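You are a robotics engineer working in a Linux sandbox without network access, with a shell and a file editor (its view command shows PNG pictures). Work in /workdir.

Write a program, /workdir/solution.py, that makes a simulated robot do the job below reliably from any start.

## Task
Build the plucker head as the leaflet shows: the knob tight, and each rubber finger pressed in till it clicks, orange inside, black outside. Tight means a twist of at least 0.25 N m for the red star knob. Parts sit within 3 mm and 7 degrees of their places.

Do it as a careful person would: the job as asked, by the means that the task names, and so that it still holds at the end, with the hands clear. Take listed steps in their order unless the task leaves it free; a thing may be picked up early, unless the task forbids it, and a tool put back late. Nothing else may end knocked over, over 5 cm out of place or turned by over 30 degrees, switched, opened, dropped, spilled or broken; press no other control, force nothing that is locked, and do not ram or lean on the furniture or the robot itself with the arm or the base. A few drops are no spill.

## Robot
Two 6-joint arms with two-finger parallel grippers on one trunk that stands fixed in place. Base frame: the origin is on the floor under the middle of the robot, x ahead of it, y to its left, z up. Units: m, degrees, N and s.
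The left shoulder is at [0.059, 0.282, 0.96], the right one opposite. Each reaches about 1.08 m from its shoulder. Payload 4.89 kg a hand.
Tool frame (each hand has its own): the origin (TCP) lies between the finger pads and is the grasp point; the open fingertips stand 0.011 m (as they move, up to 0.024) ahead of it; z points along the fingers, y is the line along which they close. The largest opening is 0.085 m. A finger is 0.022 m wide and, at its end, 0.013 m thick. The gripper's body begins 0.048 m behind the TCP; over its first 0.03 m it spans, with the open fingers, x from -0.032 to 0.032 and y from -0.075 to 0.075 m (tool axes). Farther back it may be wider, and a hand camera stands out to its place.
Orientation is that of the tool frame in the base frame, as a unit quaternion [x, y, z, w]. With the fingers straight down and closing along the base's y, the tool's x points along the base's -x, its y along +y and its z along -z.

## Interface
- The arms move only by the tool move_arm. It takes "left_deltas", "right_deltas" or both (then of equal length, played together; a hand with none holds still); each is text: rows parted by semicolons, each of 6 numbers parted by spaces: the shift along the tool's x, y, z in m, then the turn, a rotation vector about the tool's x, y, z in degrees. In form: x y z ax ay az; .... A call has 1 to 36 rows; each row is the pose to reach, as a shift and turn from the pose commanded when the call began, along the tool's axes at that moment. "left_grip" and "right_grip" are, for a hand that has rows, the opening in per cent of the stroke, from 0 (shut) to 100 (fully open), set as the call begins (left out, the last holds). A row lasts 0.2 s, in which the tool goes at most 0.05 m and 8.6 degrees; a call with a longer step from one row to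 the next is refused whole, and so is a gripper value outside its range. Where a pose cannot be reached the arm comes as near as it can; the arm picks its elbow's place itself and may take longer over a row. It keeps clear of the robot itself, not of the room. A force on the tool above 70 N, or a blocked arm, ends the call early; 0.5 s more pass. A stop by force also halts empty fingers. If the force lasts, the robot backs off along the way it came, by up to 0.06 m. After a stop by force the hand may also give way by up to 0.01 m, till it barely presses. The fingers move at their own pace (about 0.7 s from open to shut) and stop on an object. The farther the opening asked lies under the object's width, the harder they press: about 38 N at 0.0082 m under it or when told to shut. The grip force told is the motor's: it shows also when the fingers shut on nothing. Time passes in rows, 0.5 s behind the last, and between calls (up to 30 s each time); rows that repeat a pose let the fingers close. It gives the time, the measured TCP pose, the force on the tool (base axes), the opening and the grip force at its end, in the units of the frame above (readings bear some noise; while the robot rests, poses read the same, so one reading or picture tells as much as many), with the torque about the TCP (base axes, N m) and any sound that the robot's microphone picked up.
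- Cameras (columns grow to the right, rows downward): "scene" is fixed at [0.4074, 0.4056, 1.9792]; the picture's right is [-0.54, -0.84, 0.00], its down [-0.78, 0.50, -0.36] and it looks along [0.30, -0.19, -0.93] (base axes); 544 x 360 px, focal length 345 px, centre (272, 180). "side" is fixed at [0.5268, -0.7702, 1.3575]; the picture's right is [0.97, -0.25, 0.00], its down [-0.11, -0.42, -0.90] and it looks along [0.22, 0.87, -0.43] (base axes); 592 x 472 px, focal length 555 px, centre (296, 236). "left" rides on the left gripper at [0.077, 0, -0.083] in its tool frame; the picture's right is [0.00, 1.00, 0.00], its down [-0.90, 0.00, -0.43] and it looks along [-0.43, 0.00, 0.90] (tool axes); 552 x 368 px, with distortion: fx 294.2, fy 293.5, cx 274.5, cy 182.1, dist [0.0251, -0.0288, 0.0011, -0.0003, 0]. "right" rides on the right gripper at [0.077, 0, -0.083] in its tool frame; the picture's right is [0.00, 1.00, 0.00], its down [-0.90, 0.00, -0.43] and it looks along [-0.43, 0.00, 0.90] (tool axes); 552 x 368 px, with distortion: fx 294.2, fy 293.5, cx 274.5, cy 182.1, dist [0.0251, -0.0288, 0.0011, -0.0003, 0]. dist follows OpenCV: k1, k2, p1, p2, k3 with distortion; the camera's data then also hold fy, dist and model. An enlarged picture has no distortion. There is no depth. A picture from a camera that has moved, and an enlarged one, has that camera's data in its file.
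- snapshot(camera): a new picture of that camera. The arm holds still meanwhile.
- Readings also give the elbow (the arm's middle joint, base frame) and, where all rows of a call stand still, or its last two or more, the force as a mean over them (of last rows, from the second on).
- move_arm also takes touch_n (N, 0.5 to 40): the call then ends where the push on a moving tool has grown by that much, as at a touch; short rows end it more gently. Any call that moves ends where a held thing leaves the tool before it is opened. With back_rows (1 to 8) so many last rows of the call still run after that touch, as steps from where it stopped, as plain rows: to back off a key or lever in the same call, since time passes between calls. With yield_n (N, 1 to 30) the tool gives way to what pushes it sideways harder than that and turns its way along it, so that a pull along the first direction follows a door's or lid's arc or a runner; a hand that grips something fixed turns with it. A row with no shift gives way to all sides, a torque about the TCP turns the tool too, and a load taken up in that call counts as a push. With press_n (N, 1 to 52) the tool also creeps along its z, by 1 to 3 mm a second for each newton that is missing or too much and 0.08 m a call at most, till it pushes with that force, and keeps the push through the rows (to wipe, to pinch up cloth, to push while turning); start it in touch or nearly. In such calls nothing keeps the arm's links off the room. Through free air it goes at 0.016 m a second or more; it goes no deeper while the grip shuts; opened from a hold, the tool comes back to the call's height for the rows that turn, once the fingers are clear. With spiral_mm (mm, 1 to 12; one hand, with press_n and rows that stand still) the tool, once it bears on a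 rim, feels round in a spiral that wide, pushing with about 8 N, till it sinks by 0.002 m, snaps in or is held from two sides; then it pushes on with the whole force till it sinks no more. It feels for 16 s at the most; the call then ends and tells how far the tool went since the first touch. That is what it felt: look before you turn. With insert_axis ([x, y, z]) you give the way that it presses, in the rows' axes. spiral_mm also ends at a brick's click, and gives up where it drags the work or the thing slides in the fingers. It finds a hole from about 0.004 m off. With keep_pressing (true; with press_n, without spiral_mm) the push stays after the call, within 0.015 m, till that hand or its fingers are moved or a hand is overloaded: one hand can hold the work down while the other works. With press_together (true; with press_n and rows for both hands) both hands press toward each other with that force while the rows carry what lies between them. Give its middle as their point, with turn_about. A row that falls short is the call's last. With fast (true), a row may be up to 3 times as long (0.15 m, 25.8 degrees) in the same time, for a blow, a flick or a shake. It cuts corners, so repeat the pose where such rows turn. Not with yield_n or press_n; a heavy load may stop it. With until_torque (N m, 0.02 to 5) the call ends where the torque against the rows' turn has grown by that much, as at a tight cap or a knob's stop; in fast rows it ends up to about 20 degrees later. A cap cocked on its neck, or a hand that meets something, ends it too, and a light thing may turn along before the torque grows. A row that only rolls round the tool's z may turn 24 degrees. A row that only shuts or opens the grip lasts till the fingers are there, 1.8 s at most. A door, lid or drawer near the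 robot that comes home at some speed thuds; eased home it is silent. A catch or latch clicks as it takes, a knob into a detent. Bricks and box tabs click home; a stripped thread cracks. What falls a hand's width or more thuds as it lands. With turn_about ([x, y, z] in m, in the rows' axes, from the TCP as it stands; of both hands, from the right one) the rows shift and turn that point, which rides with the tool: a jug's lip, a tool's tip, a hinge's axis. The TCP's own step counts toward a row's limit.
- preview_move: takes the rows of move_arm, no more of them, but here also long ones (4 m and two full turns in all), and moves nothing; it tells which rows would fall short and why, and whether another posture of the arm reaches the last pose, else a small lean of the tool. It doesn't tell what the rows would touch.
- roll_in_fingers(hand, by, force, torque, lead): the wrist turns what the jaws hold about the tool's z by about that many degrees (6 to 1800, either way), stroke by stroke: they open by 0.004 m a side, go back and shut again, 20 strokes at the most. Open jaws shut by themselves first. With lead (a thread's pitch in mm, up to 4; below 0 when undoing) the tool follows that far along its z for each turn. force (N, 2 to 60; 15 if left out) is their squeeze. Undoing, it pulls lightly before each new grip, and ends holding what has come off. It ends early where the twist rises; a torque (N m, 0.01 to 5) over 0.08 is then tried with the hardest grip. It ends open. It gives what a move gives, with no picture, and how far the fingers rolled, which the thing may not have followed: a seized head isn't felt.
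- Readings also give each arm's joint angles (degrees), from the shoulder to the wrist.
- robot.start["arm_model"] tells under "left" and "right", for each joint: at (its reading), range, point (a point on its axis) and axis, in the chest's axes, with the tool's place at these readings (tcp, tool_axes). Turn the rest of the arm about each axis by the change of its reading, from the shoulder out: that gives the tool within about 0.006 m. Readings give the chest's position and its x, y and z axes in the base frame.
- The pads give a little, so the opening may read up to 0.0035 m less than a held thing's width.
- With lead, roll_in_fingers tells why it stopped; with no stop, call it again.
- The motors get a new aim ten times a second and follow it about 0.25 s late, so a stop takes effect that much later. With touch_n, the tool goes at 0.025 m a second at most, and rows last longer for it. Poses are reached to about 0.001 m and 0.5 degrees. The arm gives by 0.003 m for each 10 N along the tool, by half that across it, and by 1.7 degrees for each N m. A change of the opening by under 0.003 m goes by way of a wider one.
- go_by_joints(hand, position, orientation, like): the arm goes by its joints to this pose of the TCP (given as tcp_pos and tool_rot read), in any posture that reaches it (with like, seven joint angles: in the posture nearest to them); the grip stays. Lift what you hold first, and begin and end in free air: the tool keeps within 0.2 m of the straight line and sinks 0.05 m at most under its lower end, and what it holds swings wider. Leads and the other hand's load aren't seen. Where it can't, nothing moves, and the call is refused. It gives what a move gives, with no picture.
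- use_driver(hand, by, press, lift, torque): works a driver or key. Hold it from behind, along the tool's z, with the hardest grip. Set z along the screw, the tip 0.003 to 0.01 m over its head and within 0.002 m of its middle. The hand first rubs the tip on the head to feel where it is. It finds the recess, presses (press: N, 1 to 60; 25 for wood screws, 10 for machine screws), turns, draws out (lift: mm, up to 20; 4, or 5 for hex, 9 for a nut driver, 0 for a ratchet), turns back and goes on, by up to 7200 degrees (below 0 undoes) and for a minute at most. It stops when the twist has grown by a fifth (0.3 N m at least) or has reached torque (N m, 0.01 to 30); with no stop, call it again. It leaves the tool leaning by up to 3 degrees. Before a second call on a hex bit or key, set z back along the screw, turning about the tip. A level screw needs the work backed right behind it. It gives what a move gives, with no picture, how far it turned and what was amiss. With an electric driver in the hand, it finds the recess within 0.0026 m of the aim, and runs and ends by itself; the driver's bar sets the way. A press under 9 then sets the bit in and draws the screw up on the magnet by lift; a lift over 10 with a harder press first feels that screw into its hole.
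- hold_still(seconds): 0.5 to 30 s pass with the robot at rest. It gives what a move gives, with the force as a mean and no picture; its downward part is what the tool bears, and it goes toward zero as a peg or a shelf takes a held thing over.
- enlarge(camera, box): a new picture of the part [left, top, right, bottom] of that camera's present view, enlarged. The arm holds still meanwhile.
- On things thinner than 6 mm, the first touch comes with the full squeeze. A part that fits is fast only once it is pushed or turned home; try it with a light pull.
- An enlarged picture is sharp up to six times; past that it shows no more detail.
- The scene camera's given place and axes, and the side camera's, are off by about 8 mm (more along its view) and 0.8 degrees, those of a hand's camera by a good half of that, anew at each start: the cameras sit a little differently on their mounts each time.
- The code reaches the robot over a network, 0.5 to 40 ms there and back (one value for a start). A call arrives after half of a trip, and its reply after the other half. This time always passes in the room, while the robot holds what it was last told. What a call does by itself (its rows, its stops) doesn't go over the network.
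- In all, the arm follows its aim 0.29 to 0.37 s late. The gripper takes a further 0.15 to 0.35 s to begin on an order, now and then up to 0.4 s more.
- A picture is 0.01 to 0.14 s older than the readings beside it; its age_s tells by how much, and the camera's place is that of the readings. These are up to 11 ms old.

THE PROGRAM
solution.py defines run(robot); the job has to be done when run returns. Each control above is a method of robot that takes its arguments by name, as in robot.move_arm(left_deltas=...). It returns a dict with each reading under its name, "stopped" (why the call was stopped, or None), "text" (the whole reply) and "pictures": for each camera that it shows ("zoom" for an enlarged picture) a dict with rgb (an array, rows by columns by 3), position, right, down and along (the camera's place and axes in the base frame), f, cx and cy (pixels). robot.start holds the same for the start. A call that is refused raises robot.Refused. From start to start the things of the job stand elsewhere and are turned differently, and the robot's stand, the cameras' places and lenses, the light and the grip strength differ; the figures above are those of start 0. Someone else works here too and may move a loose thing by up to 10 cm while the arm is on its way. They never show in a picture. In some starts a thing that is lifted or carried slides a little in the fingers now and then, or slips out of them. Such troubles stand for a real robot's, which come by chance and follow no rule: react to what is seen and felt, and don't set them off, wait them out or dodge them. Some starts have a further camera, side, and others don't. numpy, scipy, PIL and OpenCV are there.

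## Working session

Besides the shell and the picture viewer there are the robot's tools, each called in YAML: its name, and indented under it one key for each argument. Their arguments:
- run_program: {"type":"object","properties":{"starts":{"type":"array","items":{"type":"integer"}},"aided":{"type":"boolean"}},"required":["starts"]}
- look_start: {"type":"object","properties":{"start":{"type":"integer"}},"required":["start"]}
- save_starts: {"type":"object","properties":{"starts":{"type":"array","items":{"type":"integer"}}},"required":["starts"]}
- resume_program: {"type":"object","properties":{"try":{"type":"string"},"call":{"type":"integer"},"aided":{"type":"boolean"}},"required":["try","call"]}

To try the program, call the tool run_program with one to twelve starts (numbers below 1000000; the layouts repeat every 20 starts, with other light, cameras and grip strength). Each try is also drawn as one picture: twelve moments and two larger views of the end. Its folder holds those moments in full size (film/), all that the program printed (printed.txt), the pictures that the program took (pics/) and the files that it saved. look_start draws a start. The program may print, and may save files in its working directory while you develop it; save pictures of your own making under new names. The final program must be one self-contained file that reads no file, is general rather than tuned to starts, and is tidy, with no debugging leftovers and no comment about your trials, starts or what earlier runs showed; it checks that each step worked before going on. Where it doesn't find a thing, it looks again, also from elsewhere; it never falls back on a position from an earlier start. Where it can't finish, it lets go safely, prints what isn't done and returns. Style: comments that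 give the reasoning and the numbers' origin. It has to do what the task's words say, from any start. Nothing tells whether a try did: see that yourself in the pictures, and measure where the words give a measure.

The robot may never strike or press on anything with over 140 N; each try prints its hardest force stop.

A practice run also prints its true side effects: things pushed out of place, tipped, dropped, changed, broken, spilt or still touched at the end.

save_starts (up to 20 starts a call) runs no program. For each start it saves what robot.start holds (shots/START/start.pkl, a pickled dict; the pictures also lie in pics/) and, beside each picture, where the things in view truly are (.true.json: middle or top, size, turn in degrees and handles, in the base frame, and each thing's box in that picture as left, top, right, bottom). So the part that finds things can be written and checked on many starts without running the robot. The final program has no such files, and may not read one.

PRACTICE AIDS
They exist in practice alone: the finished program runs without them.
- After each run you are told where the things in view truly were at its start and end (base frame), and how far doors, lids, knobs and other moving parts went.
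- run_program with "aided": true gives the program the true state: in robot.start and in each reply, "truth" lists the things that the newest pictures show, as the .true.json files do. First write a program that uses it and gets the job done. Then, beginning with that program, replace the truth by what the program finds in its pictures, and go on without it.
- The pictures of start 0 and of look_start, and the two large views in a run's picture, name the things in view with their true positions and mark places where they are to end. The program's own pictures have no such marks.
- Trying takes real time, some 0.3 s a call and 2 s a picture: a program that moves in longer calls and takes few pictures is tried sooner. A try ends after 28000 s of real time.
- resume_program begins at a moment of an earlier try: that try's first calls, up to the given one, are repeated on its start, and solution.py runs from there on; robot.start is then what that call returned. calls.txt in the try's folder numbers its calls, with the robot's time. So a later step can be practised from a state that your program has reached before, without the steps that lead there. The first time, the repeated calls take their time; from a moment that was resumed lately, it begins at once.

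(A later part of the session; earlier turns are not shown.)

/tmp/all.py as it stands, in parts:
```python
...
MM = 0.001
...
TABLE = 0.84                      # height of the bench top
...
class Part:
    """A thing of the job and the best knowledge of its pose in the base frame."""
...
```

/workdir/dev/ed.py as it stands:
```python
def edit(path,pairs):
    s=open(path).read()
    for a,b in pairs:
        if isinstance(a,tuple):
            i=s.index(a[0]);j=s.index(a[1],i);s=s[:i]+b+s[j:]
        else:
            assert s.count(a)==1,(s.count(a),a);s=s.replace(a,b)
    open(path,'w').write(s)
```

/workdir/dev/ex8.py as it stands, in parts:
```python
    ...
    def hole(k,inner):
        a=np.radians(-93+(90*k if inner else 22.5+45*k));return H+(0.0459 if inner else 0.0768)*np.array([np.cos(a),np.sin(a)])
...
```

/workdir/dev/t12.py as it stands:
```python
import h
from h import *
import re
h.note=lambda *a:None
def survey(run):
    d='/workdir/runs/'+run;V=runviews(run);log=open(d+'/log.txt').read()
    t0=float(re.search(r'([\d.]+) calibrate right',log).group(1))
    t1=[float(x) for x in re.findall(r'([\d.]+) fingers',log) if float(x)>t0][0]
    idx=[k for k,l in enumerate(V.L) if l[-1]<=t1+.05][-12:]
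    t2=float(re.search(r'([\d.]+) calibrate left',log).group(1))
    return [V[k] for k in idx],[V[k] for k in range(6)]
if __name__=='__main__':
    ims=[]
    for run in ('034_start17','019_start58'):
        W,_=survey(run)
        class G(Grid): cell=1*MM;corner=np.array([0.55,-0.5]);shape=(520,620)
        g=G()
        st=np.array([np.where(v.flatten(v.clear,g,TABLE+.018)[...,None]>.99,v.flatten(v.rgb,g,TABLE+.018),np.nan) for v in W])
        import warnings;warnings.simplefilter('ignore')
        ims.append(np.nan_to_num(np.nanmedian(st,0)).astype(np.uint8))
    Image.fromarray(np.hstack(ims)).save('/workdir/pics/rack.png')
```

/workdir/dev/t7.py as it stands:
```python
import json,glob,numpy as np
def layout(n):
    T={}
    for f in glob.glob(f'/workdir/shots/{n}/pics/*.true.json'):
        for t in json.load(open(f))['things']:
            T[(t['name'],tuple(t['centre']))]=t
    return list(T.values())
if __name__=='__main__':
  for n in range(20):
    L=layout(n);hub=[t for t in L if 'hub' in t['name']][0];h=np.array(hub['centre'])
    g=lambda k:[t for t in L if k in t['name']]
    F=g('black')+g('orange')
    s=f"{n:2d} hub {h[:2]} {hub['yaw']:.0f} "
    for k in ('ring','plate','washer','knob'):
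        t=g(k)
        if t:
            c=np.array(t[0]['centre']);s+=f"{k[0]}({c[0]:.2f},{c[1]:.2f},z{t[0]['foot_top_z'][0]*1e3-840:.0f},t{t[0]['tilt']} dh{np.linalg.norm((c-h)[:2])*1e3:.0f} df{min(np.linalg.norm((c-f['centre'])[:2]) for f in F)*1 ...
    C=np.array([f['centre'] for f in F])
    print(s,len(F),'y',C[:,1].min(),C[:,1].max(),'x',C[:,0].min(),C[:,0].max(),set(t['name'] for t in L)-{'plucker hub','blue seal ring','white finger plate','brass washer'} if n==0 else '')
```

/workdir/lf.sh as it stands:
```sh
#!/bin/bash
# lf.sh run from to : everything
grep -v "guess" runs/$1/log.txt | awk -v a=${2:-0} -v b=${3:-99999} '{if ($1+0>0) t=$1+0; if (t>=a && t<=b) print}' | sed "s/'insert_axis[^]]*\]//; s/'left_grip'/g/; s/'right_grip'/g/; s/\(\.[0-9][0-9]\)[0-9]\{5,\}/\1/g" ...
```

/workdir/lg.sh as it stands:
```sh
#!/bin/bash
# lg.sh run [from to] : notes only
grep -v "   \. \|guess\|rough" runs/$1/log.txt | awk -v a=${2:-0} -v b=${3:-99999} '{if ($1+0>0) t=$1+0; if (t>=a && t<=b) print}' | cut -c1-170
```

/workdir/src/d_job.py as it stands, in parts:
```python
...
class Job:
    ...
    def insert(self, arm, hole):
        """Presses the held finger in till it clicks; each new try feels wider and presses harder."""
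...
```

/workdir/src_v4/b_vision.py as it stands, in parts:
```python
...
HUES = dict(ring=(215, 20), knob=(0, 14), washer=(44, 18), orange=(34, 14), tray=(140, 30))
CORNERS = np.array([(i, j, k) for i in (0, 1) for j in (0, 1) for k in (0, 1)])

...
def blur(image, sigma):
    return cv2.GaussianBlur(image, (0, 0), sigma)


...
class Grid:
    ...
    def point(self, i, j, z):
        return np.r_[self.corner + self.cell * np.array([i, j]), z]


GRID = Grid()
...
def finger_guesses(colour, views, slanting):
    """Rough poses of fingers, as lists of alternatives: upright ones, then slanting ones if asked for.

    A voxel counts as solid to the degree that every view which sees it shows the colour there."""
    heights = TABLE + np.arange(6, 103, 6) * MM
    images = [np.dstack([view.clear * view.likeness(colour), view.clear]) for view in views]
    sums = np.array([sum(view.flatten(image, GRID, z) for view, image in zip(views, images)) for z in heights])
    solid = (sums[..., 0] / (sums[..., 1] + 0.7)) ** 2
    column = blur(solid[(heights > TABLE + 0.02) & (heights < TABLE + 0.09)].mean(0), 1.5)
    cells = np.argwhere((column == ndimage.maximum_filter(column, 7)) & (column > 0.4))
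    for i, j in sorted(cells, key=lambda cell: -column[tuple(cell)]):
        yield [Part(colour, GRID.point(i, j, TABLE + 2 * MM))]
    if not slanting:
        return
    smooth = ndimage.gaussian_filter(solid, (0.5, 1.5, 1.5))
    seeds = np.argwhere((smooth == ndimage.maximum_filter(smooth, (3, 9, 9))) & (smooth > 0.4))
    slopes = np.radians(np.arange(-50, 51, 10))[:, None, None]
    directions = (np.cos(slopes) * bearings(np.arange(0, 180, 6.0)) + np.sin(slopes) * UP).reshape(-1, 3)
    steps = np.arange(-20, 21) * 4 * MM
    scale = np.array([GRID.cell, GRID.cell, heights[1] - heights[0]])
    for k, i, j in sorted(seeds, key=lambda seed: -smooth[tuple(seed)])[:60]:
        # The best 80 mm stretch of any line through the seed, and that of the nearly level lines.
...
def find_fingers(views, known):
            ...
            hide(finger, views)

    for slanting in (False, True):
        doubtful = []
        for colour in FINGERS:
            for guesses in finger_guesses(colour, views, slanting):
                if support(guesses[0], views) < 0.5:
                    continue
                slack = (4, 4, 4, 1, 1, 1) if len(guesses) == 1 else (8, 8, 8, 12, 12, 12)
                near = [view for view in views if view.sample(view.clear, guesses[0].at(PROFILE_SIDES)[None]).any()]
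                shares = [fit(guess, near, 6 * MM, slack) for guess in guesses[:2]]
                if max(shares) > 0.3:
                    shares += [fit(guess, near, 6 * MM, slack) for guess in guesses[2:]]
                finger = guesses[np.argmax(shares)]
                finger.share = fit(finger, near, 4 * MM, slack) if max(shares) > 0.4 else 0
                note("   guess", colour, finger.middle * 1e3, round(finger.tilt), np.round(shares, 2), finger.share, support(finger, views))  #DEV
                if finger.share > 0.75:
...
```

```bash
cd /workdir && ./lg.sh 037_start3 500 | tail -150; cat runs/037_start3/printed.txt
```

```text
1304.1 pairs [(0, 1, 0.7, 0.7), (1, 4, 0.0, 0.0), (2, 0, 0.7, 0.7), (3, 3, 0.1, 0.1), (4, 5, 0.1, 0.1), (5, 2, 0.5, 0.5)]
1304.1 CHOICE black [ 649.3 -143.3  839.4] tilt 0.3 yaw 0.0 -> black [809.8   3.7 890. ] tilt 0.0 yaw 0.0 right 15.00 None
1342.0 last look right black [ 648.6 -144.   839.8] tilt 0.2 yaw -0.0 0.87 [-0.67 -0.62  0.4 ] cost 0.30
1350.0 lifted [ 0.15 -0.13 -0.44]
1351.7 in hand black as is 0.76 opening 18.00
1351.7      taken 0.00 0.88 [ 0.23 -0.79 -0.36] [ 0.88 -0.63 -1.6 ]
1351.7 delivery right black [809.8   3.7 890. ] tilt 0.0 yaw 0.0 cost 0.40 spin 30
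1354.0 in hand black as is 0.89 opening 18.00
1362.1 fed black [809.3   2.7 889.8] tilt 0.2 yaw 31.2 [-0.51 -1.   -0.23] True
1365.0 pairs [(0, 0, 0.7, 0.7), (1, 1, 0.5, 0.5), (2, 4, 0.1, 0.1), (3, 2, 0.1, 0.1), (4, 3, 0.0, 0.0)]
1365.0 CHOICE black [ 839.1 -518.4  838. ] tilt 0.5 yaw 0.0 -> black [767.9  44.7 890.2] tilt 0.0 yaw 0.0 right 15.00 None
1372.8 last look right black [ 838.4 -519.1  839. ] tilt 0.4 yaw 0.0 0.91 [-0.62 -0.59  1.02] cost 0.40
1380.5 lifted [-0.33  0.09 -0.53]
1382.2 in hand black as is 0.88 opening 18.30
1382.2 delivery right black [767.9  44.7 890.2] tilt 0.0 yaw 0.0 cost 0.00 spin 28
1386.1 in hand black as is 0.17 opening 17.90
1386.1      taken 0.00 0.86 [ 0.37  2.   -0.53] [-0.49 -1.54  0.83]
1393.6 fed black [766.9  44.3 890.9] tilt 0.2 yaw 66.5 [-0.96 -0.4   0.75] True
1396.1 pairs [(0, 2, 0.0, 0.0), (1, 1, 0.1, 0.1), (2, 3, 0.1, 0.1), (3, 0, 0.5, 0.5)]
1396.1 CHOICE black [ 635.4 -497.4  838.5] tilt 0.8 yaw 0.0 -> black [668.1   2.2 890.3] tilt 0.0 yaw 0.0 right 0.00 None
1404.2 last look right black [ 634.9 -497.7  839.1] tilt 0.5 yaw 0.0 0.90 [-0.64 -0.18  0.6 ] cost 0.00
1410.7 lifted [-0.06 -0.02 -0.25]
1412.4 in hand black as is 0.79 opening 18.50
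1412.4 delivery right black [668.1   2.2 890.3] tilt 0.0 yaw 0.0 cost 0.50 spin 22
1416.2 in hand black as is 0.74 opening 18.50
1424.4 fed black [667.2   1.9 889.6] tilt 0.4 yaw 7.4 [-0.89 -0.28 -0.75] True
1427.5 pairs [(0, 1, 0.0, 0.0), (1, 0, 0.1, 0.1), (2, 2, 0.1, 0.1)]
1427.5 CHOICE black [ 623.3 -316.4  838.8] tilt 0.4 yaw 0.0 -> black [769.4 -97.  890. ] tilt 0.0 yaw 0.0 right 0.00 None
1435.3 last look right black [ 622.4 -316.9  839.4] tilt 0.3 yaw 0.0 0.90 [-0.92 -0.43  0.58] cost 0.00
1442.9 lifted [-0.11  0.26 -0.37]
1444.6 in hand black as is 0.54 opening 18.40
1444.6      taken 0.00 0.75 [0.   1.06 0.1 ] [-0.49 -0.46 -0.01]
1447.1 INJECT carry right black [ 752.7 -122.3 1019.2] tilt 0.1 yaw 0.5
1450.1 MISHAP the black part left the right hand
1479.2 tray [791.25 276.25   0.  ] [287.5 267.5] 90.00
1479.2 rack rack [ 761.7 -318.5  838.8] tilt 0.1 yaw 0.0 0.84
1479.2 fingers 
      black [ 700.1 -348.6  844.9] tilt 0.1 yaw -0.0 0.96 
      black [ 824.6 -348.4  844.9] tilt 0.4 yaw -0.0 0.84 
      black [ 745.6 -139.6  849.6] tilt 74.7 yaw -77.9 0.80 
      black [610.7 330.7 878.8] tilt 53.5 yaw -104.0 0.45
1516.4 closer black [ 745.6 -139.6  849.6] tilt 74.7 yaw -77.9 
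      black [ 745.5 -140.1  849.6] tilt 73.6 yaw -78.2 0.95
1516.4 pairs [(0, 1, 0.0, 0.0), (1, 2, 0.1, 0.1), (2, 0, 8.4, 8.4)]
1516.4 CHOICE black [ 745.5 -140.1  849.6] tilt 73.6 yaw -78.2 -> black [668.7 -56.5 890.3] tilt 0.0 yaw 0.0 left 0.00 None
1528.8 last look right black [ 745.9 -140.7  849.8] tilt 73.8 yaw -78.3 0.75 [ 0.28 -0.69  0.06] cost 6.20
1536.1 lifted [-0.21  0.23 -0.07]
1537.9 in hand black as is 0.67 opening 21.40
1537.9      taken 0.00 0.87 [-0.02  0.51 -1.09] [0.   0.89 0.52]
1537.9 handover cost 2.40 [ 0.67 -0.06  1.09] [-0.51  0.84 -0.19] [-0.09  0.15  0.98]
1541.5 in hand black as is 0.74 opening 21.40
1541.5      taken 0.00 0.87 [-0.81 -0.25 -0.37] [-0.    0.04 -0.1 ]
1549.1 MISHAP the left arm does not reach its aim
1590.1 tray [791.25 276.25   0.  ] [287.5 267.5] 90.00
1590.1 rack rack [ 761.9 -318.5  838.6] tilt 0.1 yaw 0.1 0.86
1590.1 fingers 
      black [ 700.3 -348.7  845.1] tilt 0.2 yaw -0.0 0.92 
      black [ 824.1 -348.5  844.7] tilt 0.1 yaw 0.0 0.88 
      black [ 735.5 -131.4  849.5] tilt 78.0 yaw -105.2 0.80 
      black [ 993.2 -613.2  903.8] tilt 83.3 yaw 177.2 0.45
1620.8 closer black [ 735.5 -131.4  849.5] tilt 78.0 yaw -105.2 
      black [ 734.6 -131.8  850.2] tilt 77.5 yaw -105.5 0.95
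1620.8 pairs [(0, 1, 0.0, 0.0), (1, 2, 0.1, 0.1), (2, 0, 5.3, 5.3)]
1620.8 CHOICE black [ 734.6 -131.8  850.2] tilt 77.5 yaw -105.5 -> black [668.7 -56.5 890.3] tilt 0.0 yaw 0.0 left 0.00 None
1632.8 last look right black [ 735.1 -132.1  849.9] tilt 76.8 yaw -105.6 0.91 [ 0.39 -0.21  0.23] cost 3.70
1641.2 lifted [ 0.17 -0.14 -0.07]
1644.0 in hand black as is 0.72 opening 21.90
1644.0      taken 0.00 0.84 [-1.18  0.7   1.8 ] [-0.02 -1.57 -0.77]
1644.0      taken 0.00 0.84 [-1.23  0.67  1.85] [-0.01 -1.5  -0.79]
1644.0 handover cost 3.90 [ 0.67 -0.06  1.08] [-0.54  0.78 -0.32] [-0.09  0.15  0.98]
1649.3 in hand black as is 0.35 opening 21.90
1649.3      taken 0.00 0.78 [-1.59 -0.41  1.69] [-0.   -1.78 -0.04]
1663.9 in hand black as is 0.35 opening 16.90
1663.9      taken 0.00 0.66 [ 0.78  0.68 -0.2 ] [ 0.33 -1.24  0.04]
1663.9      taken 0.00 0.82 [-3.15  0.77 -0.71] [-0.04  6.44  0.24]
1663.9 delivery left black [668.7 -56.5 890.3] tilt 0.0 yaw 0.0 cost 0.20 spin 24
1666.4 in hand black as is 0.14 opening 16.00
1675.8 fed black [650.8 -59.4 910.9] tilt 3.0 yaw -86.3 [-17.89  -2.86  20.62] False
1678.0 delivery left black [668.7 -56.5 890.3] tilt 0.0 yaw 0.0 cost 0.20 spin 24
1680.7 in hand black as is 0.16 opening 16.00
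1693.2 fed black [636.1 -52.9 889.4] tilt 6.7 yaw -88.1 [-32.62   3.57  -0.88] False
1695.3 delivery left black [668.7 -56.5 890.3] tilt 0.0 yaw 0.0 cost 0.20 spin 24
1698.0 in hand black as is 0.24 opening 16.00
1720.1 fed black [669.3 -47.5 903.8] tilt 2.2 yaw -94.9 [ 0.56  9.02 13.5 ] False
1722.2 MISHAP the black finger does not click in
1722.2 delivery left black [779.9 113.  840. ] tilt 0.0 yaw 0.0 cost 0.20 spin 19
1727.1 in hand black as is 0.22 opening 16.50
1732.9 delivery left black [759.9 173.  840. ] tilt 0.0 yaw 0.0 cost 0.00 spin 23
1736.4 in hand black as is 0.16 opening 16.10
1743.2 delivery left black [779.9 173.  840. ] tilt 0.0 yaw 0.0 cost 0.00 spin 23
1746.1 in hand black as is 0.16 opening 16.10
1751.7 delivery left black [799.9 173.  840. ] tilt 0.0 yaw 0.0 cost 0.00 spin 23
1754.6 in hand black as is 0.14 opening 16.10
1761.2 MISHAP there is no free place for the finger
1761.2 delivery left black [779.9 113.  840. ] tilt 0.0 yaw 0.0 cost 0.20 spin 19
1766.1 in hand black as is 0.19 opening 16.10
1772.0 delivery left black [759.9 173.  840. ] tilt 0.0 yaw 0.0 cost 0.00 spin 23
1775.5 in hand black as is 0.08 opening 16.10
1782.1 delivery left black [779.9 173.  840. ] tilt 0.0 yaw 0.0 cost 0.00 spin 23
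1785.1 in hand black as is 0.08 opening 16.10
1791.8 delivery left black [799.9 173.  840. ] tilt 0.0 yaw 0.0 cost 0.00 spin 23
1794.7 in hand black as is 0.11 opening 16.10
1801.3 MISHAP there is no free place for the finger
1801.3 delivery left black [779.9 113.  840. ] tilt 0.0 yaw 0.0 cost 0.20 spin 19
1806.2 in hand black as is 0.22 opening 16.10
1813.3 delivery left black [759.9 173.  840. ] tilt 0.0 yaw 0.0 cost 0.00 spin 23
1816.8 in hand black as is 0.08 opening 16.10
1816.8      taken 0.00 0.54 [-0.21 -5.2   1.27] [  2.44   1.49 -11.87]
1823.4 delivery left black [779.9 173.  840. ] tilt 0.0 yaw 0.0 cost 0.00 spin 23
1826.3 in hand black as is 0.39 opening 16.10
1826.3      taken 0.00 0.68 [-0.91 -1.25 -0.13] [ 1.    0.78 -0.96]
1831.7 delivery left black [799.9 173.  840. ] tilt 0.0 yaw 0.0 cost 0.00 spin 23
1834.6 in hand black as is 0.66 opening 16.10
1834.6      taken 8.00 0.70 [ 0.06 -0.12 -0.43] [-0.11  0.72  0.59]
1840.1 MISHAP there is no free place for the finger
1840.1 delivery left black [759.9 173.  840. ] tilt 0.0 yaw 0.0 cost 0.00 spin 23
1844.6 in hand black as is 0.50 opening 16.10
1844.6      taken 0.00 0.68 [-0.94  0.23 -0.23] [-0.01  0.39  0.05]
1844.6      taken 0.00 0.68 [-0.71  0.35 -0.07] [-0.18 -0.76  1.04]
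1851.4 delivery left black [779.9 113.  840. ] tilt 0.0 yaw 0.0 cost 0.20 spin 19
1854.9 in hand black as is 0.57 opening 16.10
1854.9      taken 0.00 0.66 [-1.13  0.6   0.42] [ 0.23  1.22 -0.17]
1860.1 delivery left black [779.9 173.  840. ] tilt 0.0 yaw 0.0 cost 0.00 spin 23
1863.7 in hand black as is 0.50 opening 16.10
1863.7      taken 0.00 0.70 [0.22 0.31 0.35] [-0.   -0.14 -0.01]
1863.7      taken 0.00 0.73 [0.22 0.3  0.59] [ 0.03 -0.47 -0.2 ]
1870.5 delivery left black [799.9 173.  840. ] tilt 0.0 yaw 0.0 cost 0.00 spin 23
1873.4 in hand black as is 0.71 opening 16.10
1879.1 MISHAP there is no free place for the finger
1879.1 delivery left black [759.9 173.  840. ] tilt 0.0 yaw 0.0 cost 0.00 spin 23
1883.4 in hand black as is 0.46 opening 16.10
1883.4      taken 0.00 0.62 [-0.5   0.35 -0.44] [-0.15 -0.14  0.16]
1890.2 delivery left black [779.9 173.  840. ] tilt 0.0 yaw 0.0 cost 0.00 spin 23
1893.1 in hand black as is 0.48 opening 16.10
1893.1      taken 0.00 0.66 [-1.64  0.56  0.75] [-0.23  1.96  0.46]
1893.1      taken 0.00 0.68 [-1.99  0.66  1.5 ] [-0.18  1.44  1.11]
1899.8 delivery left black [779.9 113.  840. ] tilt 0.0 yaw 0.0 cost 0.30 spin 19
1903.2 in hand black as is 0.61 opening 16.10
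1903.2      taken 0.00 0.66 [-0.51 -0.01 -0.32] [ 0.24 -0.11 -0.31]
1909.5 delivery left black [799.9 173.  840. ] tilt 0.0 yaw 0.0 cost 0.00 spin 23
1913.0 in hand black as is 0.49 opening 16.10
1913.0      taken 0.00 0.63 [ 1.37  0.44 -0.79] [-0.4  -2.45  0.22]
1913.0      taken 0.00 0.67 [ 2.4   0.73 -2.34] [-0.35 -3.13  1.34]
1917.7 MISHAP there is no free place for the finger
1917.7 delivery left black [779.9 113.  840. ] tilt 0.0 yaw 0.0 cost 0.20 spin 19
1922.8 in hand black as is 0.54 opening 16.10
1922.8      taken 0.00 0.64 [ 0.41 -0.68 -1.09] [ 0.17 -1.15 -0.21]
1928.3 delivery left black [759.9 173.  840. ] tilt 0.0 yaw 0.0 cost 0.00 spin 23
1931.8 in hand black as is 0.62 opening 16.10
1931.8      taken 0.00 0.67 [-0.38  0.33 -0.45] [-0.18  0.47  0.17]
INJECT carry orange
the orange part left the right hand
the right arm was stopped: stopped in row 3 (right hand): the force on the tool passed its limit at 70 N (the readings are from after the stop); the commanded pose is now the measured one
the orange finger slides in the jaws
the orange finger does not click in
INJECT carry orange
the orange part left the right hand
the black finger slides in the jaws
the black finger slides in the jaws
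INJECT carry black
the black part left the right hand
the left arm does not reach its aim
the black finger does not click in
there is no free place for the finger
there is no free place for the finger
there is no free place for the finger
there is no free place for the finger
there is no free place for the finger
Giving up after 8 tries. Not done: 3 black finger(s)
```

```bash
cd /workdir && ./lg.sh 037_start14 500 1250 | grep -v "^      \(black\)" | tail -110; cat runs/037_start14/printed.txt
```

```text
 697.4 pairs [(0, 0, 0.2, 0.2), (1, 3, 1.3, 1.3), (2, 2, 1.3, 1.3), (3, 1, 2.6, 3.1)]
 697.4 CHOICE orange [ 781.7 -357.9  853. ] tilt 83.4 yaw 137.8 -> orange [806.5 198.9 890.7] tilt 0.0 yaw 0.0 left 0.00 None
 715.0 last look right orange [ 781.7 -358.1  850.9] tilt 81.9 yaw 138.0 0.79 [ 0.06 -0.38 -0.8 ] cost 3.10
 723.1 lifted [ 0.04  0.08 -0.29]
 724.5 in hand orange as is 0.66 opening 22.60
 724.5      taken 0.00 0.83 [ 1.42  1.47 -0.06] [ 0.05 -0.6  -1.51]
 724.5      taken 0.00 0.85 [1.48 1.51 0.03] [ 0.01 -1.07 -1.59]
 724.5      taken -8.00 0.85 [1.54 1.6  0.03] [ 0.07 -0.67 -1.62]
 724.5 handover cost 0.50 [ 0.75 -0.07  1.05] [-0.41  0.88 -0.25] [-0.21  0.37  0.91]
 728.2 in hand orange as is 0.80 opening 22.60
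 744.9 in hand orange as is 0.10 opening 17.80
 744.9      taken 0.00 0.74 [-1.39 -2.41  0.56] [ 1.51 -0.95  0.04]
 744.9      taken 0.00 0.78 [-2.01 -1.64  1.9 ] [ 1.12 -1.75  1.17]
 744.9 delivery left orange [806.5 198.9 890.7] tilt 0.0 yaw 0.0 cost 0.00 spin 23
 747.4 in hand orange as is 0.74 opening 17.80
 747.4      taken 0.00 0.80 [0.7  0.39 0.01] [-0.56  0.24 -0.08]
 747.4      taken -8.00 0.83 [0.53 0.3  0.42] [-0.24  0.37 -0.15]
 753.8 fed orange [804.  199.6 892.6] tilt 0.3 yaw 6.8 [-2.48  0.73  1.93] True
 756.0 pairs [(0, 2, 0.2, 0.2), (1, 0, 1.3, 1.3), (2, 1, 1.5, 1.5)]
 756.0 CHOICE orange [ 717.9 -328.6  840.6] tilt 0.7 yaw -0.0 -> orange [772.4 143.8 890.3] tilt 0.0 yaw 0.0 right 22.50 None
 765.3 last look right orange [ 716.2 -329.4  840.8] tilt 0.8 yaw -0.0 0.91 [-1.78 -0.73  0.21] cost 0.60
 771.8 lifted [-0.07 -0.26 -0.47]
 773.5 in hand orange as is 0.81 opening 18.20
 773.5 delivery right orange [772.4 143.8 890.3] tilt 0.0 yaw 0.0 cost 0.20 spin 29
 777.8 in hand orange as is 0.58 opening 18.20
 777.8      taken 0.00 0.77 [ 1.24 -0.83 -0.23] [ 0.57 -0.37 -1.68]
 777.8      taken -8.00 0.79 [ 1.55 -0.77 -0.45] [ 0.17 -0.13 -3.04]
 785.7 fed orange [772.4 144.2 890.6] tilt 1.0 yaw 40.9 [0.06 0.41 0.26] True
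 787.9 pairs [(0, 1, 0.2, 0.2), (1, 0, 1.3, 1.3)]
 787.9 CHOICE orange [ 631.2 -283.   840.3] tilt 1.0 yaw 0.0 -> orange [861.5 164.8 891.2] tilt 0.0 yaw 0.0 left 22.50 None
 800.8 last look left orange [ 628.8 -283.6  840.6] tilt 0.9 yaw -0.0 0.91 [-2.15 -0.2   0.26] cost 0.60
 808.4 lifted [ 0.02  0.46 -0.29]
 810.0 in hand orange as is 0.71 opening 17.80
 810.0      taken 0.00 0.84 [ 0.29 -0.56 -0.59] [ 0.29 -1.09 -0.85]
 814.3 INJECT carry left orange [ 814.8   68.1 1023.2] tilt 0.3 yaw 29.4
 817.5 MISHAP the orange part left the left hand
 847.1 tray [796.25 425.     0.  ] [292.5 270. ] 90.00
 847.1 rack rack [ 764.3 -168.9  840.6] tilt 0.1 yaw 0.1 0.89
 847.1 fingers 
      orange [678.5  98.  840.6] tilt 0.9 yaw -0.0 0.92 
 872.0 closer black [ 864.7 -163.4  860.9] tilt 97.1 yaw 0.1 
 872.0 pairs [(0, 1, 0.2, 0.2)]
 872.0 CHOICE orange [678.5  98.  840.6] tilt 0.9 yaw -0.0 -> orange [827.5 109.7 890.8] tilt 0.0 yaw 0.0 left 7.50 None
 884.0 last look left orange [677.  97. 841.] tilt 0.8 yaw -0.0 0.90 [-1.58 -0.51  0.39] cost 0.10
 891.4 lifted [-0.27 -0.27  0.13]
 893.0 in hand orange as is 0.54 opening 17.90
 893.0      taken 0.00 0.80 [-0.51 -0.27 -1.08] [ 0.36 -0.84 -0.31]
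 893.0 delivery left orange [827.5 109.7 890.8] tilt 0.0 yaw 0.0 cost 0.30 spin 22
 896.1 in hand orange as is 0.83 opening 17.90
 918.0 fed orange [828.2 108.8 901.3] tilt 0.4 yaw 0.7 [ 0.69 -0.98 10.5 ] False
 920.1 delivery left orange [827.5 109.7 890.8] tilt 0.0 yaw 0.0 cost 0.30 spin 22
 922.6 in hand orange as is 0.67 opening 17.90
 922.6      taken 0.00 0.83 [-1.57 -0.14 -0.58] [ 0.17  1.2  -0.17]
 922.6      taken 0.00 0.84 [-1.53 -0.16 -1.43] [ 0.08  1.91 -0.53]
 943.7 fed orange [822.5 107.9 899.5] tilt 1.4 yaw 0.8 [-4.93 -1.8   8.65] False
 945.8 delivery left orange [827.5 109.7 890.8] tilt 0.0 yaw 0.0 cost 0.00 spin 22
 948.3 in hand orange as is 0.16 opening 17.50
 948.3      taken 0.00 0.85 [ 4.49  0.42 -0.41] [-0.97 -4.23  0.61]
 948.3      taken 0.00 0.85 [ 4.62  0.41 -0.76] [-0.77 -4.04  2.34]
 948.3      taken 8.00 0.85 [ 4.76  0.37 -1.24] [-0.77 -3.77  2.47]
 970.6 fed orange [822.5 111.3 897.2] tilt 1.3 yaw -1.5 [-4.96  1.56  6.42] False
 972.6 MISHAP the orange finger does not click in
 972.6 delivery left orange [737.1  34.3 840. ] tilt 0.0 yaw 0.0 cost 0.00 spin 21
 976.7 in hand orange as is 0.35 opening 17.50
 976.7      taken 0.00 0.81 [ 2.94 -2.63  0.24] [ 1.12 -3.66 -0.24]
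 976.7      taken 8.00 0.81 [ 3.03 -2.7  -0.13] [ 1.08 -3.49 -1.15]
1013.9 tray [796.25 426.25   0.  ] [292.5 272.5] 90.00
1013.9 rack rack [ 763.8 -169.   840.7] tilt 0.2 yaw 0.2 0.89
1013.9 fingers 
      orange [738.2  33.  841.6] tilt 0.8 yaw 0.0 0.86 
1037.3 closer black [ 864.1 -163.5  860.6] tilt 97.2 yaw -0.0 
1037.3 pairs [(0, 1, 0.2, 0.2)]
1037.3 CHOICE orange [738.2  33.  841.6] tilt 0.8 yaw 0.0 -> orange [827.5 109.7 890.8] tilt 0.0 yaw 0.0 left 7.50 None
1051.5 last look left orange [736.8  32.6 841.6] tilt 1.0 yaw 0.0 0.90 [-1.63 -0.17  0.05] cost 0.10
1058.8 lifted [-0.27  0.22  0.29]
1060.5 in hand orange as is 0.66 opening 17.60
1060.5      taken 0.00 0.85 [ 0.11 -0.03 -0.29] [ 0.08 -1.2  -0.06]
1060.5 delivery left orange [827.5 109.7 890.8] tilt 0.0 yaw 0.0 cost 0.80 spin 22
1064.1 in hand orange as is 0.85 opening 17.60
1086.1 fed orange [827.7 107.5 902.8] tilt 0.2 yaw 9.3 [ 0.19 -2.28 12.04] False
1088.1 delivery left orange [827.5 109.7 890.8] tilt 0.0 yaw 0.0 cost 0.80 spin 22
1090.6 in hand orange as is 0.71 opening 17.60
1090.6      taken 0.00 0.86 [-1.35  0.63 -0.71] [-0.32  1.63  0.31]
1112.6 fed orange [822.8 110.2 896.8] tilt 6.7 yaw 7.4 [-4.62  0.41  6.02] False
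1114.7 delivery left orange [827.5 109.7 890.8] tilt 0.0 yaw 0.0 cost 0.00 spin 22
1117.2 in hand orange as is 0.31 opening 17.60
1117.2      taken 0.00 0.85 [ 4.34 -1.73 -0.51] [ 0.32 -3.58 -0.17]
1117.2      taken 0.00 0.85 [ 4.66 -1.83 -1.67] [ 0.23 -2.91 -0.71]
1139.5 fed orange [822.4 107.4 900. ] tilt 0.5 yaw 7.8 [-5.09 -2.3   9.19] False
1141.6 MISHAP the orange finger does not click in
1141.6 delivery left orange [737.1  34.3 840. ] tilt 0.0 yaw 0.0 cost 0.00 spin 21
1146.0 in hand orange as is 0.03 opening 17.80
1146.0      taken 0.00 0.82 [4.47 1.45 0.17] [-1.97 -3.72  0.49]
1146.0      taken 0.00 0.84 [4.46 1.46 0.33] [-1.82 -3.84  1.53]
1146.0      taken 8.00 0.84 [ 4.63  1.39 -0.37] [-1.8  -3.48  1.89]
1186.9 tray [796.25 425.     0.  ] [292.5 270. ] 90.00
1186.9 rack rack [ 764.  -169.2  840.5] tilt 0.1 yaw 0.1 0.90
1186.9 fingers 
      orange [738.7  35.2 841.7] tilt 0.9 yaw -0.0 0.85 
1220.7 closer black [ 864.3 -163.7  861.8] tilt 97.7 yaw 0.2 
1220.7 pairs [(0, 1, 0.2, 0.2)]
1220.7 CHOICE orange [738.7  35.2 841.7] tilt 0.9 yaw -0.0 -> orange [827.5 109.7 890.8] tilt 0.0 yaw 0.0 left 7.50 None
1236.0 last look left orange [736.8  34.2 841.7] tilt 0.9 yaw -0.0 0.90 [-2.07 -0.55 -0.03] cost 0.10
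1243.2 lifted [-0.08 -0.15 -0.32]
1244.8 in hand orange as is 0.37 opening 17.40
1244.8      taken 0.00 0.70 [-4.21  0.88 -1.73] [ 0.49  4.42 -0.72]
1244.8      taken 0.00 0.83 [-0.94 -0.72 -6.  ] [ 0.55 -1.27 -2.16]
1244.8      taken 8.00 0.86 [-0.82 -0.75 -6.43] [ 0.51 -1.07 -1.95]
1244.8 delivery left orange [827.5 109.7 890.8] tilt 0.0 yaw 0.0 cost 1.40 spin 21
1247.6 in hand orange as is 0.86 opening 17.40
the washer part left the left hand
INJECT rise knob
the knob part left the left hand
INJECT rise orange
the orange part left the right hand
INJECT carry orange
the orange part left the left hand
the orange finger does not click in
the orange finger does not click in
no orange finger is to be seen
no orange finger is to be seen
no orange finger is to be seen
no orange finger is to be seen
no orange finger is to be seen
no orange finger is to be seen
no orange finger is to be seen
no orange finger is to be seen
Giving up after 8 tries. Not done: 1 orange finger(s), 8 black finger(s)
```

```bash
cd /workdir && grep -H "handover cost" runs/03[3-7]*/log.txt | sed 's/runs\///; s/\/log.txt//' | cut -c1-150; echo; grep -c "out of reach\|would meet" runs/03[3-7]*/log.txt | grep -v ":0"; ./lf.sh 037_start3 1536 1552 260; ./lf.sh 037_start3 1641 1668 260
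```

```text
034_start17: 598.0 handover cost 0.90 [ 0.81 -0.07  1.09] [ 0.76  0.65 -0.06] [-0.    0.82  0.57]
034_start77: 603.0 handover cost 0.90 [ 0.81 -0.07  1.08] [ 0.77  0.63 -0.06] [0.   0.82 0.57]
035_start17: 663.4 handover cost 0.90 [ 0.81 -0.07  1.09] [ 0.76  0.65 -0.05] [-0.    0.82  0.57]
035_start72: 707.0 handover cost 0.60 [ 0.67 -0.07  1.09] [ 0.75  0.66 -0.1 ] [0.   0.64 0.77]
035_start74: 718.6 handover cost 0.80 [ 0.72 -0.07  1.08] [ 0.75  0.65 -0.1 ] [0.   0.64 0.77]
035_start77: 594.2 handover cost 0.40 [ 0.82 -0.07  1.08] [ 0.47  0.87 -0.14] [-0.    0.64  0.77]
036_start19: 880.5 handover cost 1.30 [ 0.65 -0.06  1.1 ] [ 0.55  0.32 -0.78] [0.41 0.71 0.57]
036_start37: 588.9 handover cost 0.80 [ 0.82 -0.07  1.09] [ 0.55  0.78 -0.3 ] [0.   0.82 0.57]
037_start11: 652.0 handover cost 2.20 [ 0.75 -0.07  1.16] [ 0.56  0.83 -0.06] [0.   0.82 0.57]
037_start11: 795.8 handover cost 0.60 [ 0.75 -0.07  1.09] [ 0.47  0.84 -0.26] [0.   0.64 0.77]
037_start14: 724.5 handover cost 0.50 [ 0.75 -0.07  1.05] [-0.41  0.88 -0.25] [-0.21  0.37  0.91]
037_start18: 917.3 handover cost 0.60 [ 0.68 -0.07  1.08] [-0.53  0.83 -0.16] [-0.09  0.15  0.98]
037_start18:1059.0 handover cost 7.30 [ 0.68 -0.06  1.09] [-0.59  0.73 -0.34] [-0.09  0.15  0.98]
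037_start18:1179.3 handover cost 2.80 [ 0.65 -0.06  1.09] [ 0.86  0.35 -0.37] [0.   0.42 0.91]
037_start18:1239.2 handover cost 1.90 [ 0.66 -0.09  1.14] [ 0.5   0.86 -0.1 ] [0.   0.82 0.57]
037_start3: 971.4 handover cost 0.70 [ 0.67 -0.07  1.07] [-0.57  0.64 -0.52] [-0.09  0.15  0.98]
037_start3:1051.1 handover cost 0.20 [ 0.63 -0.07  1.08] [ 0.77  0.33 -0.55] [0.32 0.56 0.77]
037_start3:1110.9 handover cost 0.20 [ 0.64 -0.07  1.07] [ 0.87  0.32 -0.37] [0.32 0.56 0.77]
037_start3:1537.9 handover cost 2.40 [ 0.67 -0.06  1.09] [-0.51  0.84 -0.19] [-0.09  0.15  0.98]
037_start3:1644.0 handover cost 3.90 [ 0.67 -0.06  1.08] [-0.54  0.78 -0.32] [-0.09  0.15  0.98]
037_start5: 975.2 handover cost 0.80 [ 0.69 -0.07  1.09] [ 0.53  0.8  -0.28] [0.   0.82 0.57]
037_start8:1129.4 handover cost 0.40 [ 0.73 -0.08  1.07] [-0.46  0.78 -0.42] [-0.21  0.37  0.91]

runs/037_start18/log.txt:19
runs/037_start3/log.txt:21
1536.1    . r n=4  p=[ 753.  -173.5  893.7] F=[-0.2  0.2 -0.1] T=[0.02, 0.0, -0.03] o=21.4  ['stops so far: 1, the hardest at 70 N']
1536.1 lifted [-0.21  0.23 -0.07]
1537.9    . r n=5  p=[ 753.3 -172.9 1056.3] F=[-0.1 -0.2 -0.1] T=[-0.02, -0.03, 0.01] o=21.4  ['stops so far: 1, the hardest at 70 N']
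1537.9 in hand black as is 0.67 opening 21.40
1537.9      taken 0.00 0.87 [-0.02  0.51 -1.09] [0.   0.89 0.52]
1537.9 handover cost 2.40 [ 0.67 -0.06  1.09] [-0.51  0.84 -0.19] [-0.09  0.15  0.98]
1540.6    . r n=22  p=[ 735.3 -152.  1063.3] F=[-0.4  0.   1. ] T=[0.01, -0.06, 0.01] o=21.4  ['right hand out of reach, approached as far as the arm can: row 5 (row 5: joint 3 at its end (1 is at the shoulder); short by 0.005 m and 6.0 degrees)', 'stops so fa
1541.5    . r n=17  p=[ 734.7 -151.8 1063.1] F=[-1.2  0.2 -0.2] T=[-0.03, 0.04, -0.01] o=21.4  ['right hand out of reach, approached as far as the arm can: row 1 (row 1: joint 3 at its end (1 is at the shoulder); short by 0.007 m and 8.0 degrees)', 'stops so f
1541.5 in hand black as is 0.74 opening 21.40
1541.5      taken 0.00 0.87 [-0.81 -0.25 -0.37] [-0.    0.04 -0.1 ]
1546.3    . l n=25 {g: 40.0} p=[ 652.9  -89.4 1103.1] F=[-0.3 -0.2  0.4] T=[0.04, 0.02, -0.01] o=33.8  ['left hand out of reach, approached as far as the arm can: row 19 (row 19: the arm would meet the other arm; short by 0.013 m and 3.0 degrees)', 'stops so f
1547.2    . l n=7  p=[ 653.   -89.4 1103.1] F=[-0.2 -0.2 -0.4] T=[0.0, -0.04, 0.0] o=33.8  ['left hand out of reach, approached as far as the arm can: row 1 (row 1: the arm would meet the other arm; short by 0.028 m and 7.0 degrees)', 'stops so far: 1, the har
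1548.2    . l n=7  p=[ 653.   -89.4 1103.1] F=[0.3 0.  0.6] T=[0.0, -0.01, -0.03] o=33.8  ['left hand out of reach, approached as far as the arm can: row 1 (row 1: the arm would meet the other arm; short by 0.028 m and 7.0 degrees)', 'stops so far: 1, the hard
1549.1    . l n=7  p=[ 653.   -89.4 1103.1] F=[ 0.5 -0.1 -0.4] T=[-0.01, -0.01, 0.02] o=33.8  ['left hand out of reach, approached as far as the arm can: row 1 (row 1: the arm would meet the other arm; short by 0.028 m and 7.0 degrees)', 'stops so far: 1, the 
1549.1 MISHAP the left arm does not reach its aim
1550.6    . l n=1 {g: 53.88} p=[ 653.   -89.5 1103.2] F=[0.  0.1 0. ] T=[0.03, -0.01, 0.01] o=45.9  ['stops so far: 1, the hardest at 70 N']
1551.6    . r n=6  p=[ 734.8 -151.5 1062.9] F=[-0.5  0.  -0.1] T=[-0.01, 0.0, 0.01] o=21.4  ['right hand out of reach, approached as far as the arm can: row 1 (row 1: the arm would meet the other arm; short by 0.006 m and 7.0 degrees)', 'stops so far: 1, the h
1641.2    . r n=4  p=[ 722.1 -161.9  889.8] F=[ 0.2 -0.1 -0.1] T=[-0.05, -0.03, 0.04] o=22.2  ['stops so far: 1, the hardest at 70 N']
1641.2 lifted [ 0.17 -0.14 -0.07]
1642.3    . r n=2  p=[ 722.1 -162.   890.8] F=[ 0.5 -0.4  0.2] T=[-0.01, -0.04, 0.0] o=22.2  ['stops so far: 1, the hardest at 70 N']
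1644.0    . r n=5  p=[ 721.4 -160.6 1052.9] F=[-1.1  0.2 -1. ] T=[0.01, -0.01, -0.01] o=21.9  ['stops so far: 1, the hardest at 70 N']
1644.0 in hand black as is 0.72 opening 21.90
1644.0      taken 0.00 0.84 [-1.18  0.7   1.8 ] [-0.02 -1.57 -0.77]
1644.0      taken 0.00 0.84 [-1.23  0.67  1.85] [-0.01 -1.5  -0.79]
1644.0 handover cost 3.90 [ 0.67 -0.06  1.08] [-0.54  0.78 -0.32] [-0.09  0.15  0.98]
1648.2    . r n=20  p=[ 691.5 -110.5 1069.3] F=[-0.2 -0.7  0.3] T=[0.01, 0.02, 0.03] o=21.9  ['right hand out of reach, approached as far as the arm can: row 11 (row 11: joint 3 at its end (1 is at the shoulder); short by 0.006 m and 8.0 degrees)', 'stops so f
1649.3    . r n=10  p=[ 686.1 -106.5 1069.5] F=[ 0.3  0.  -0.3] T=[0.0, -0.01, 0.02] o=21.9  ['right hand out of reach, approached as far as the arm can: row 2 (row 2: joint 3 at its end (1 is at the shoulder); short by 0.007 m and 8.0 degrees)', 'stops so far
1649.3 in hand black as is 0.35 opening 21.90
1649.3      taken 0.00 0.78 [-1.59 -0.41  1.69] [-0.   -1.78 -0.04]
1653.9    . l n=18 {g: 40.0} p=[ 594.3 -130.8 1142.8] F=[ 0.3 -0.3  0.3] T=[0.0, -0.03, 0.03] o=34.2  ['stops so far: 1, the hardest at 70 N']
1655.0    . l n=2  p=[ 608.4 -127.5 1128.4] F=[0.4 0.6 0.1] T=[0.01, -0.03, -0.02] o=34.2  ['stops so far: 1, the hardest at 70 N']
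1656.1    . l n=2  p=[ 607.6 -127.  1127.3] F=[-0.5 -0.5  0. ] T=[0.02, 0.01, 0.01] o=34.2  ['stops so far: 1, the hardest at 70 N']
1658.0    . l n=6 {'touch_n': 6} p=[ 625.6 -119.6 1108.5] F=[ 0.  -0.2 -0.5] T=[-0.03, 0.06, -0.03] o=34.2  ['left hand out of reach, approached as far as the arm can: row 4 (row 4: the arm would meet the other arm; short by 0.004 m and 0.0 degrees)', 'stops s
1659.6    . l n=1 {g: 0.0} p=[ 625.8 -120.  1108.5] F=[-0.2 -0.7 -0.2] T=[-0.05, -0.03, -0.01] o=16.9  ['stops so far: 1, the hardest at 70 N']
1661.1    . r n=1 {g: 49.41} p=[ 686.1 -106.3 1069.6] F=[0.2 0.4 0.1] T=[0.01, -0.03, 0.02] o=42.3  ['stops so far: 1, the hardest at 70 N']
1662.0    . r n=3  p=[ 686.  -106.4 1070.7] F=[-1.  -0.1 -0.4] T=[0.04, -0.02, 0.0] o=42.3  ['right hand out of reach, approached as far as the arm can: row 1 (row 1: joint 3 at its end (1 is at the shoulder); short by 0.038 m and 0.0 degrees)', 'stops so far:
1663.0    . r n=14  p=[ 686.  -106.4 1070.6] F=[0.  0.1 0.6] T=[-0.03, 0.02, -0.03] o=42.3  ['right hand out of reach, approached as far as the arm can: row 1 (row 1: the arm would meet the other arm; short by 0.039 m and 3.0 degrees)', 'stops so far: 1, the h
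1663.9    . r n=13  p=[ 686.  -106.4 1070.6] F=[-0.5 -0.1 -0.6] T=[-0.03, 0.01, 0.01] o=42.3  ['right hand out of reach, approached as far as the arm can: row 1 (row 1: the arm would meet the other arm; short by 0.044 m and 4.0 degrees)', 'stops so far: 1, the
1663.9 in hand black as is 0.35 opening 16.90
1663.9      taken 0.00 0.66 [ 0.78  0.68 -0.2 ] [ 0.33 -1.24  0.04]
1663.9      taken 0.00 0.82 [-3.15  0.77 -0.71] [-0.04  6.44  0.24]
1663.9 delivery left black [668.7 -56.5 890.3] tilt 0.0 yaw 0.0 cost 0.20 spin 24
1666.4    . l n=7  p=[ 660.7  -55.9 1125.3] F=[-0.2 -0.1 -1.1] T=[0.0, 0.0, 0.01] o=16.0  ['stops so far: 1, the hardest at 70 N']
1666.4 in hand black as is 0.14 opening 16.00
1667.7    . l n=2  p=[ 660.   -56.6 1098.9] F=[-1.   2.5  3.2] T=[-0.04, 0.01, 0.0] o=16.0  ['stops so far: 1, the hardest at 70 N']
```

```bash
cd /workdir && cat dev/t10.py; cat dev/t11.py; cat dev/t14.py; ls dev; ls runs/037_start14 | head -20; nproc
```

```text
import h
from h import *
from t7 import layout
import re,os,time
h.note=lambda *a:None
def one(run):
    d='/workdir/runs/'+run;n=int(run.split('start')[1]);L=layout(n%20)
    V=runviews(run);log=open(d+'/log.txt').read()
    T=[t for t in L if 'hub' in t['name']][0];hub=Part('hub',np.r_[T['centre'][:2],.84],about_z(T['yaw']))
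    t0=float(re.search(r'([\d.]+) calibrate right',log).group(1))
    t1=[float(x) for x in re.findall(r'([\d.]+) fingers',log) if float(x)>t0][0]
    idx=[k for k,l in enumerate(V.L) if l[-1]<=t1+.05][-12:]
    t=time.time();F=find_fingers([V[k] for k in idx],[hub]);t=time.time()-t
    TF=tr(L,'black')+tr(L,'orange');s=f'{run} {t:.0f}s n={len(F)} '
    for f in F:
        e=min(np.linalg.norm(f.middle-q['centre']) for q in TF if f.kind in q['name'])*1e3
        if e>4 or f.share<.75 or f.tilt>3: s+=f'\n    {f.kind} {np.round(f.middle*1e3)} tilt {f.tilt:.0f} share {f.share:.2f} err {e:.0f}'
    miss=[(q['name'][:5],q['centre']) for q in TF if min([np.linalg.norm(f.middle-q['centre']) for f in F if f.kind in q['name']]+[1])>.006]
    return s+(f'\n    MISSED {miss}' if miss else '')
if __name__=='__main__':
    import multiprocessing as mp
    runs=[os.path.basename(d) for p in sys.argv[1:] for d in sorted(glob.glob('/workdir/runs/'+p))]
    with mp.Pool(2) as P:
        for s in P.imap(one,runs): print(s)
# in-hand fits offline on stored runs
import h,sys
from h import *
import re
for run in sys.argv[1:]:
    V=runviews(run);out=[]
    for k,l in enumerate(V.L):
        if l[6] and l[6][0] in FINGERS:
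            v=V[k];part=v.held;a0=agreement(part,[v]);res=[]
            for drop,span,slack in [(0,3*MM,(2,0.7,2,1.5,4,4))]+[(d*MM,7*MM,(6,1,8,2,12,12)) for d in (0,8,16,24,30)]:
                g=Part(part.kind,part.p-drop*UP,part.R);sh=fit(g,[v],span,slack,frame=v.tool);res.append((sh,(g.p-part.p)*1e3))
            sh=np.array([r[0] for r in res]);b=(sh-np.array([0,.05,.09,.13,.17,.2])).argmax()
            if b>0 or sh[0]<0.7: print(run,k,'t%.0f'%v.t,part.kind,'o%.1f'%(v.opening*1e3),'%.2f'%a0,sh,b,res[b][1])
            out.append(sh[b])
    print(run,'median',np.median(out),len(out))
from t12 import *
import time,os,types
from t7 import layout
def mkjob(run,n):
    import pickle
    st=pickle.load(open('/workdir/shots/%d/start.pkl'%(n%20),'rb'))
    job=Job(types.SimpleNamespace(start=st));L=layout(n%20)
    T=[t for t in L if 'hub' in t['name']][0];hub=Part('hub',np.r_[T['centre'][:2],.84],about_z(T['yaw']))
    job.parts=dict(hub=hub,plate=Part('plate',hub.at(.0485),hub.R));job.mounted=['hub','ring','plate','washer']
    return job,hub
def one(run):
    n=int(run.split('start')[1]);W,W0=survey(run);job,hub=mkjob(run,n);s=run
    for views in (W0,W):
        t=time.time();job.views=views;job.parts.pop('rack',None)
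        c=candidates('rack',views,TABLE,2);sh=[round(fit(r,views,6*MM,(6,6,2,.05,.05,3)),2) for r in c]
        s+=' | %s %s'%([(np.round(r.p[:2]*1e3).tolist(),round(yaw(r))) for r in c[:1]],sh)
    job.find_tray_rim();job.find_rack();job.find_loose_fingers()
    things=[job.parts[k] for k in ('hub','rack') if k in job.parts]
    feet=[f.p[None] for f in job.fingers if f.share>.75 and f.tilt<UPRIGHT]
    job.footprints=np.vstack([p[:,:2] for p in [job.tray_rim,*map(balls_of,things),*feet]])
    pickle.dump((job.parts,job.fingers,job.tray_rim,job.footprints),open('/tmp/world%02d.pkl'%(n%20),'wb'))
    return s
if __name__=='__main__':
    import multiprocessing as mp
    runs={}
    for d in sorted(glob.glob('/workdir/runs/0[1-9]*')):
        r=os.path.basename(d)
        if os.path.exists(d+'/views.pkl') and 'calibrate right' in open(d+'/log.txt').read() and int(r[:3])>=12:
            try: survey(r);runs[int(r.split('start')[1])%20]=r
            except Exception as e: pass
    with mp.Pool(2) as P:
        for s in P.imap(one,[runs[k] for k in sorted(runs)]): print(s,flush=True)
base0.py
cal.pkl
cal1.npy
cal1.py
cal2.py
ds.py
ed.py
ex1.py
ex2.py
ex3.py
ex4.py
ex5.py
ex6.py
ex7.py
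ex8.py
ex9.py
h.py
hand.py
meas.py
showl.py
slides.py
st1.py
stats.py
t1.py
t10.py
t11.py
t12.py
t13.py
t14.py
t15.py
t16.py
t17.py
t2.py
t3.py
t4.py
t5.py
t6.py
t7.py
t8.py
t9.py
vis0.py
calls.txt
film
film.png
log.txt
pics
printed.txt
solution.py
v006_0027.jpg
v007_0027.jpg
v008_0027.jpg
v009_0027.jpg
v010_0037.jpg
v011_0037.jpg
v012_0037.jpg
v013_0041.jpg
v014_0041.jpg
v015_0046.jpg
v016_0046.jpg
v017_0051.jpg
v018_0051.jpg
2
```

```bash
cd /workdir && cp -r src src_v5 && cat dev/h.py && python3 - <<'E'
import sys
sys.path.insert(0,'dev')
from ed import edit
edit('src/b_vision.py',[
('''    A voxel counts as solid to the degree that every view which sees it shows the colour there."""
    heights = TABLE + np.arange(6, 103, 6) * MM
''','''    A voxel counts as solid to the degree that every view which sees it shows the colour there."""
    heights = TABLE + np.arange(6, 160, 6) * MM
'''),
(('''    column = blur(solid[(heights > TABLE + 0.02)''','''    if not slanting:
'''),'''    for floors in FLOORS:
        column = blur(solid[np.abs(heights - floors[0] - 53 * MM) < 35 * MM].mean(0), 1.5)
        cells = np.argwhere((column == ndimage.maximum_filter(column, 7)) & (column > 0.4))
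        for i, j in sorted(cells, key=lambda cell: -column[tuple(cell)]):
            yield [Part(colour, GRID.point(i, j, floor)) for floor in floors]
'''),
('''slack = (4, 4, 4, 1, 1, 1) if len(guesses) == 1 else (8, 8, 8, 12, 12, 12)''','''slack = (4, 4, 4, 1, 1, 1) if guesses[0].tilt < 1 else (8, 8, 8, 12, 12, 12)'''),
('''CORNERS = np.array([(i, j, k)''','''# Where a finger may stand: on the bench or on top of the rack; on the mounted plate or loose in its hole.
FLOORS = TABLE + np.array([(2, 18), (62, 51)]) * MM
CORNERS = np.array([(i, j, k)'''),
])
E
python3 build.py
```

```text
import sys;sys.path.insert(0,'/workdir/dev')
from ds import *
import glob
src=''.join(open(f).read() for f in sorted(glob.glob('/workdir/src/[a-z]_*.py')))
open("/tmp/all.py","w").write(src);exec(compile(src,'/tmp/all.py','exec'))
np.set_printoptions(precision=2,suppress=True,linewidth=200)
def undist(pic):
    if 'dist' not in pic: return pic
    K=np.array([[pic['f'],0,pic['cx']-.5],[0,pic['fy'],pic['cy']-.5],[0,0,1]]);K2=K.copy();K2[1,1]=pic['f']
    m1,m2=cv2.initUndistortRectifyMap(K,np.array(pic['dist'],float),None,K2,pic['rgb'].shape[1::-1],cv2.CV_32FC1)
    q=dict(pic);q['rgb']=cv2.remap(pic['rgb'],m1,m2,cv2.INTER_CUBIC,borderMode=cv2.BORDER_REPLICATE);return q
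def views(n):
    o,T=dataset(n);err=dict(left=np.zeros(6),right=np.zeros(6));V={}
    for tag,side,pic,p,R in o:
        v=View(undist(pic),p,R,0.085,err[side]);v.side=side;V.setdefault(tag,[]).append(v)
    return V,T,err
NAME=dict(hub='hub',ring='ring',plate='plate',washer='washer',knob='knob',orange='orange',black='black')
def tr(T,k): return [t for t in T if NAME[k] in t['name']]
def overlay(v,parts,span=None,scale=1):
    im=(255*(v.rgb/255)**0.75*(0.6+0.4*v.clear[...,None])).astype(np.uint8).copy()
    im=cv2.resize(im,None,fx=scale,fy=scale)
    for p in parts:
        P,N,d=v.edges(p,span or 0.0016)
        for u,x in zip(v.project(P),d):
            c=(0,255,0) if abs(x)<0.0008 else (255,0,255)
            cv2.circle(im,tuple(np.rint(((u+.5)*scale-.5)*16).astype(int)),16,c,-1,cv2.LINE_AA,4)
    return im
def yaw(p): return np.degrees(np.arctan2(p.R[1,0],p.R[0,0]))
NOTES=[]
def note(*a): NOTES.append(' '.join(str(x) for x in a))
def runviews(run):
    """views of a run, by index; each with .side .t .held (base frame) .tcp"""
    import os
    d='/workdir/runs/'+run;L=pickle.load(open(d+'/views.pkl','rb'));F=sorted(glob.glob(d+'/pics/*_zoom.png'),key=lambda f:int(os.path.basename(f).split('_')[0]))
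    assert len(F)==len(L),(len(F),len(L))
    last={}
    for side,pic,p,R,o,err,held,t in L: last[side]=err
    class Lazy(dict):
        def __missing__(s,k):
            side,pic,p,R,o,err,held,t=L[k];pic=dict(pic);pic['rgb']=np.array(Image.open(F[k]).convert('RGB'))
            v=View(pic,p,R,o,last[side].copy());v.side,v.t,v.tcp,v.opening=side,t,p,o
            v.held=held and Part(held[0],p+R@held[1],R@held[2]);s[k]=v;return v
    V=Lazy();V.L=L;return V
1636 lines
```

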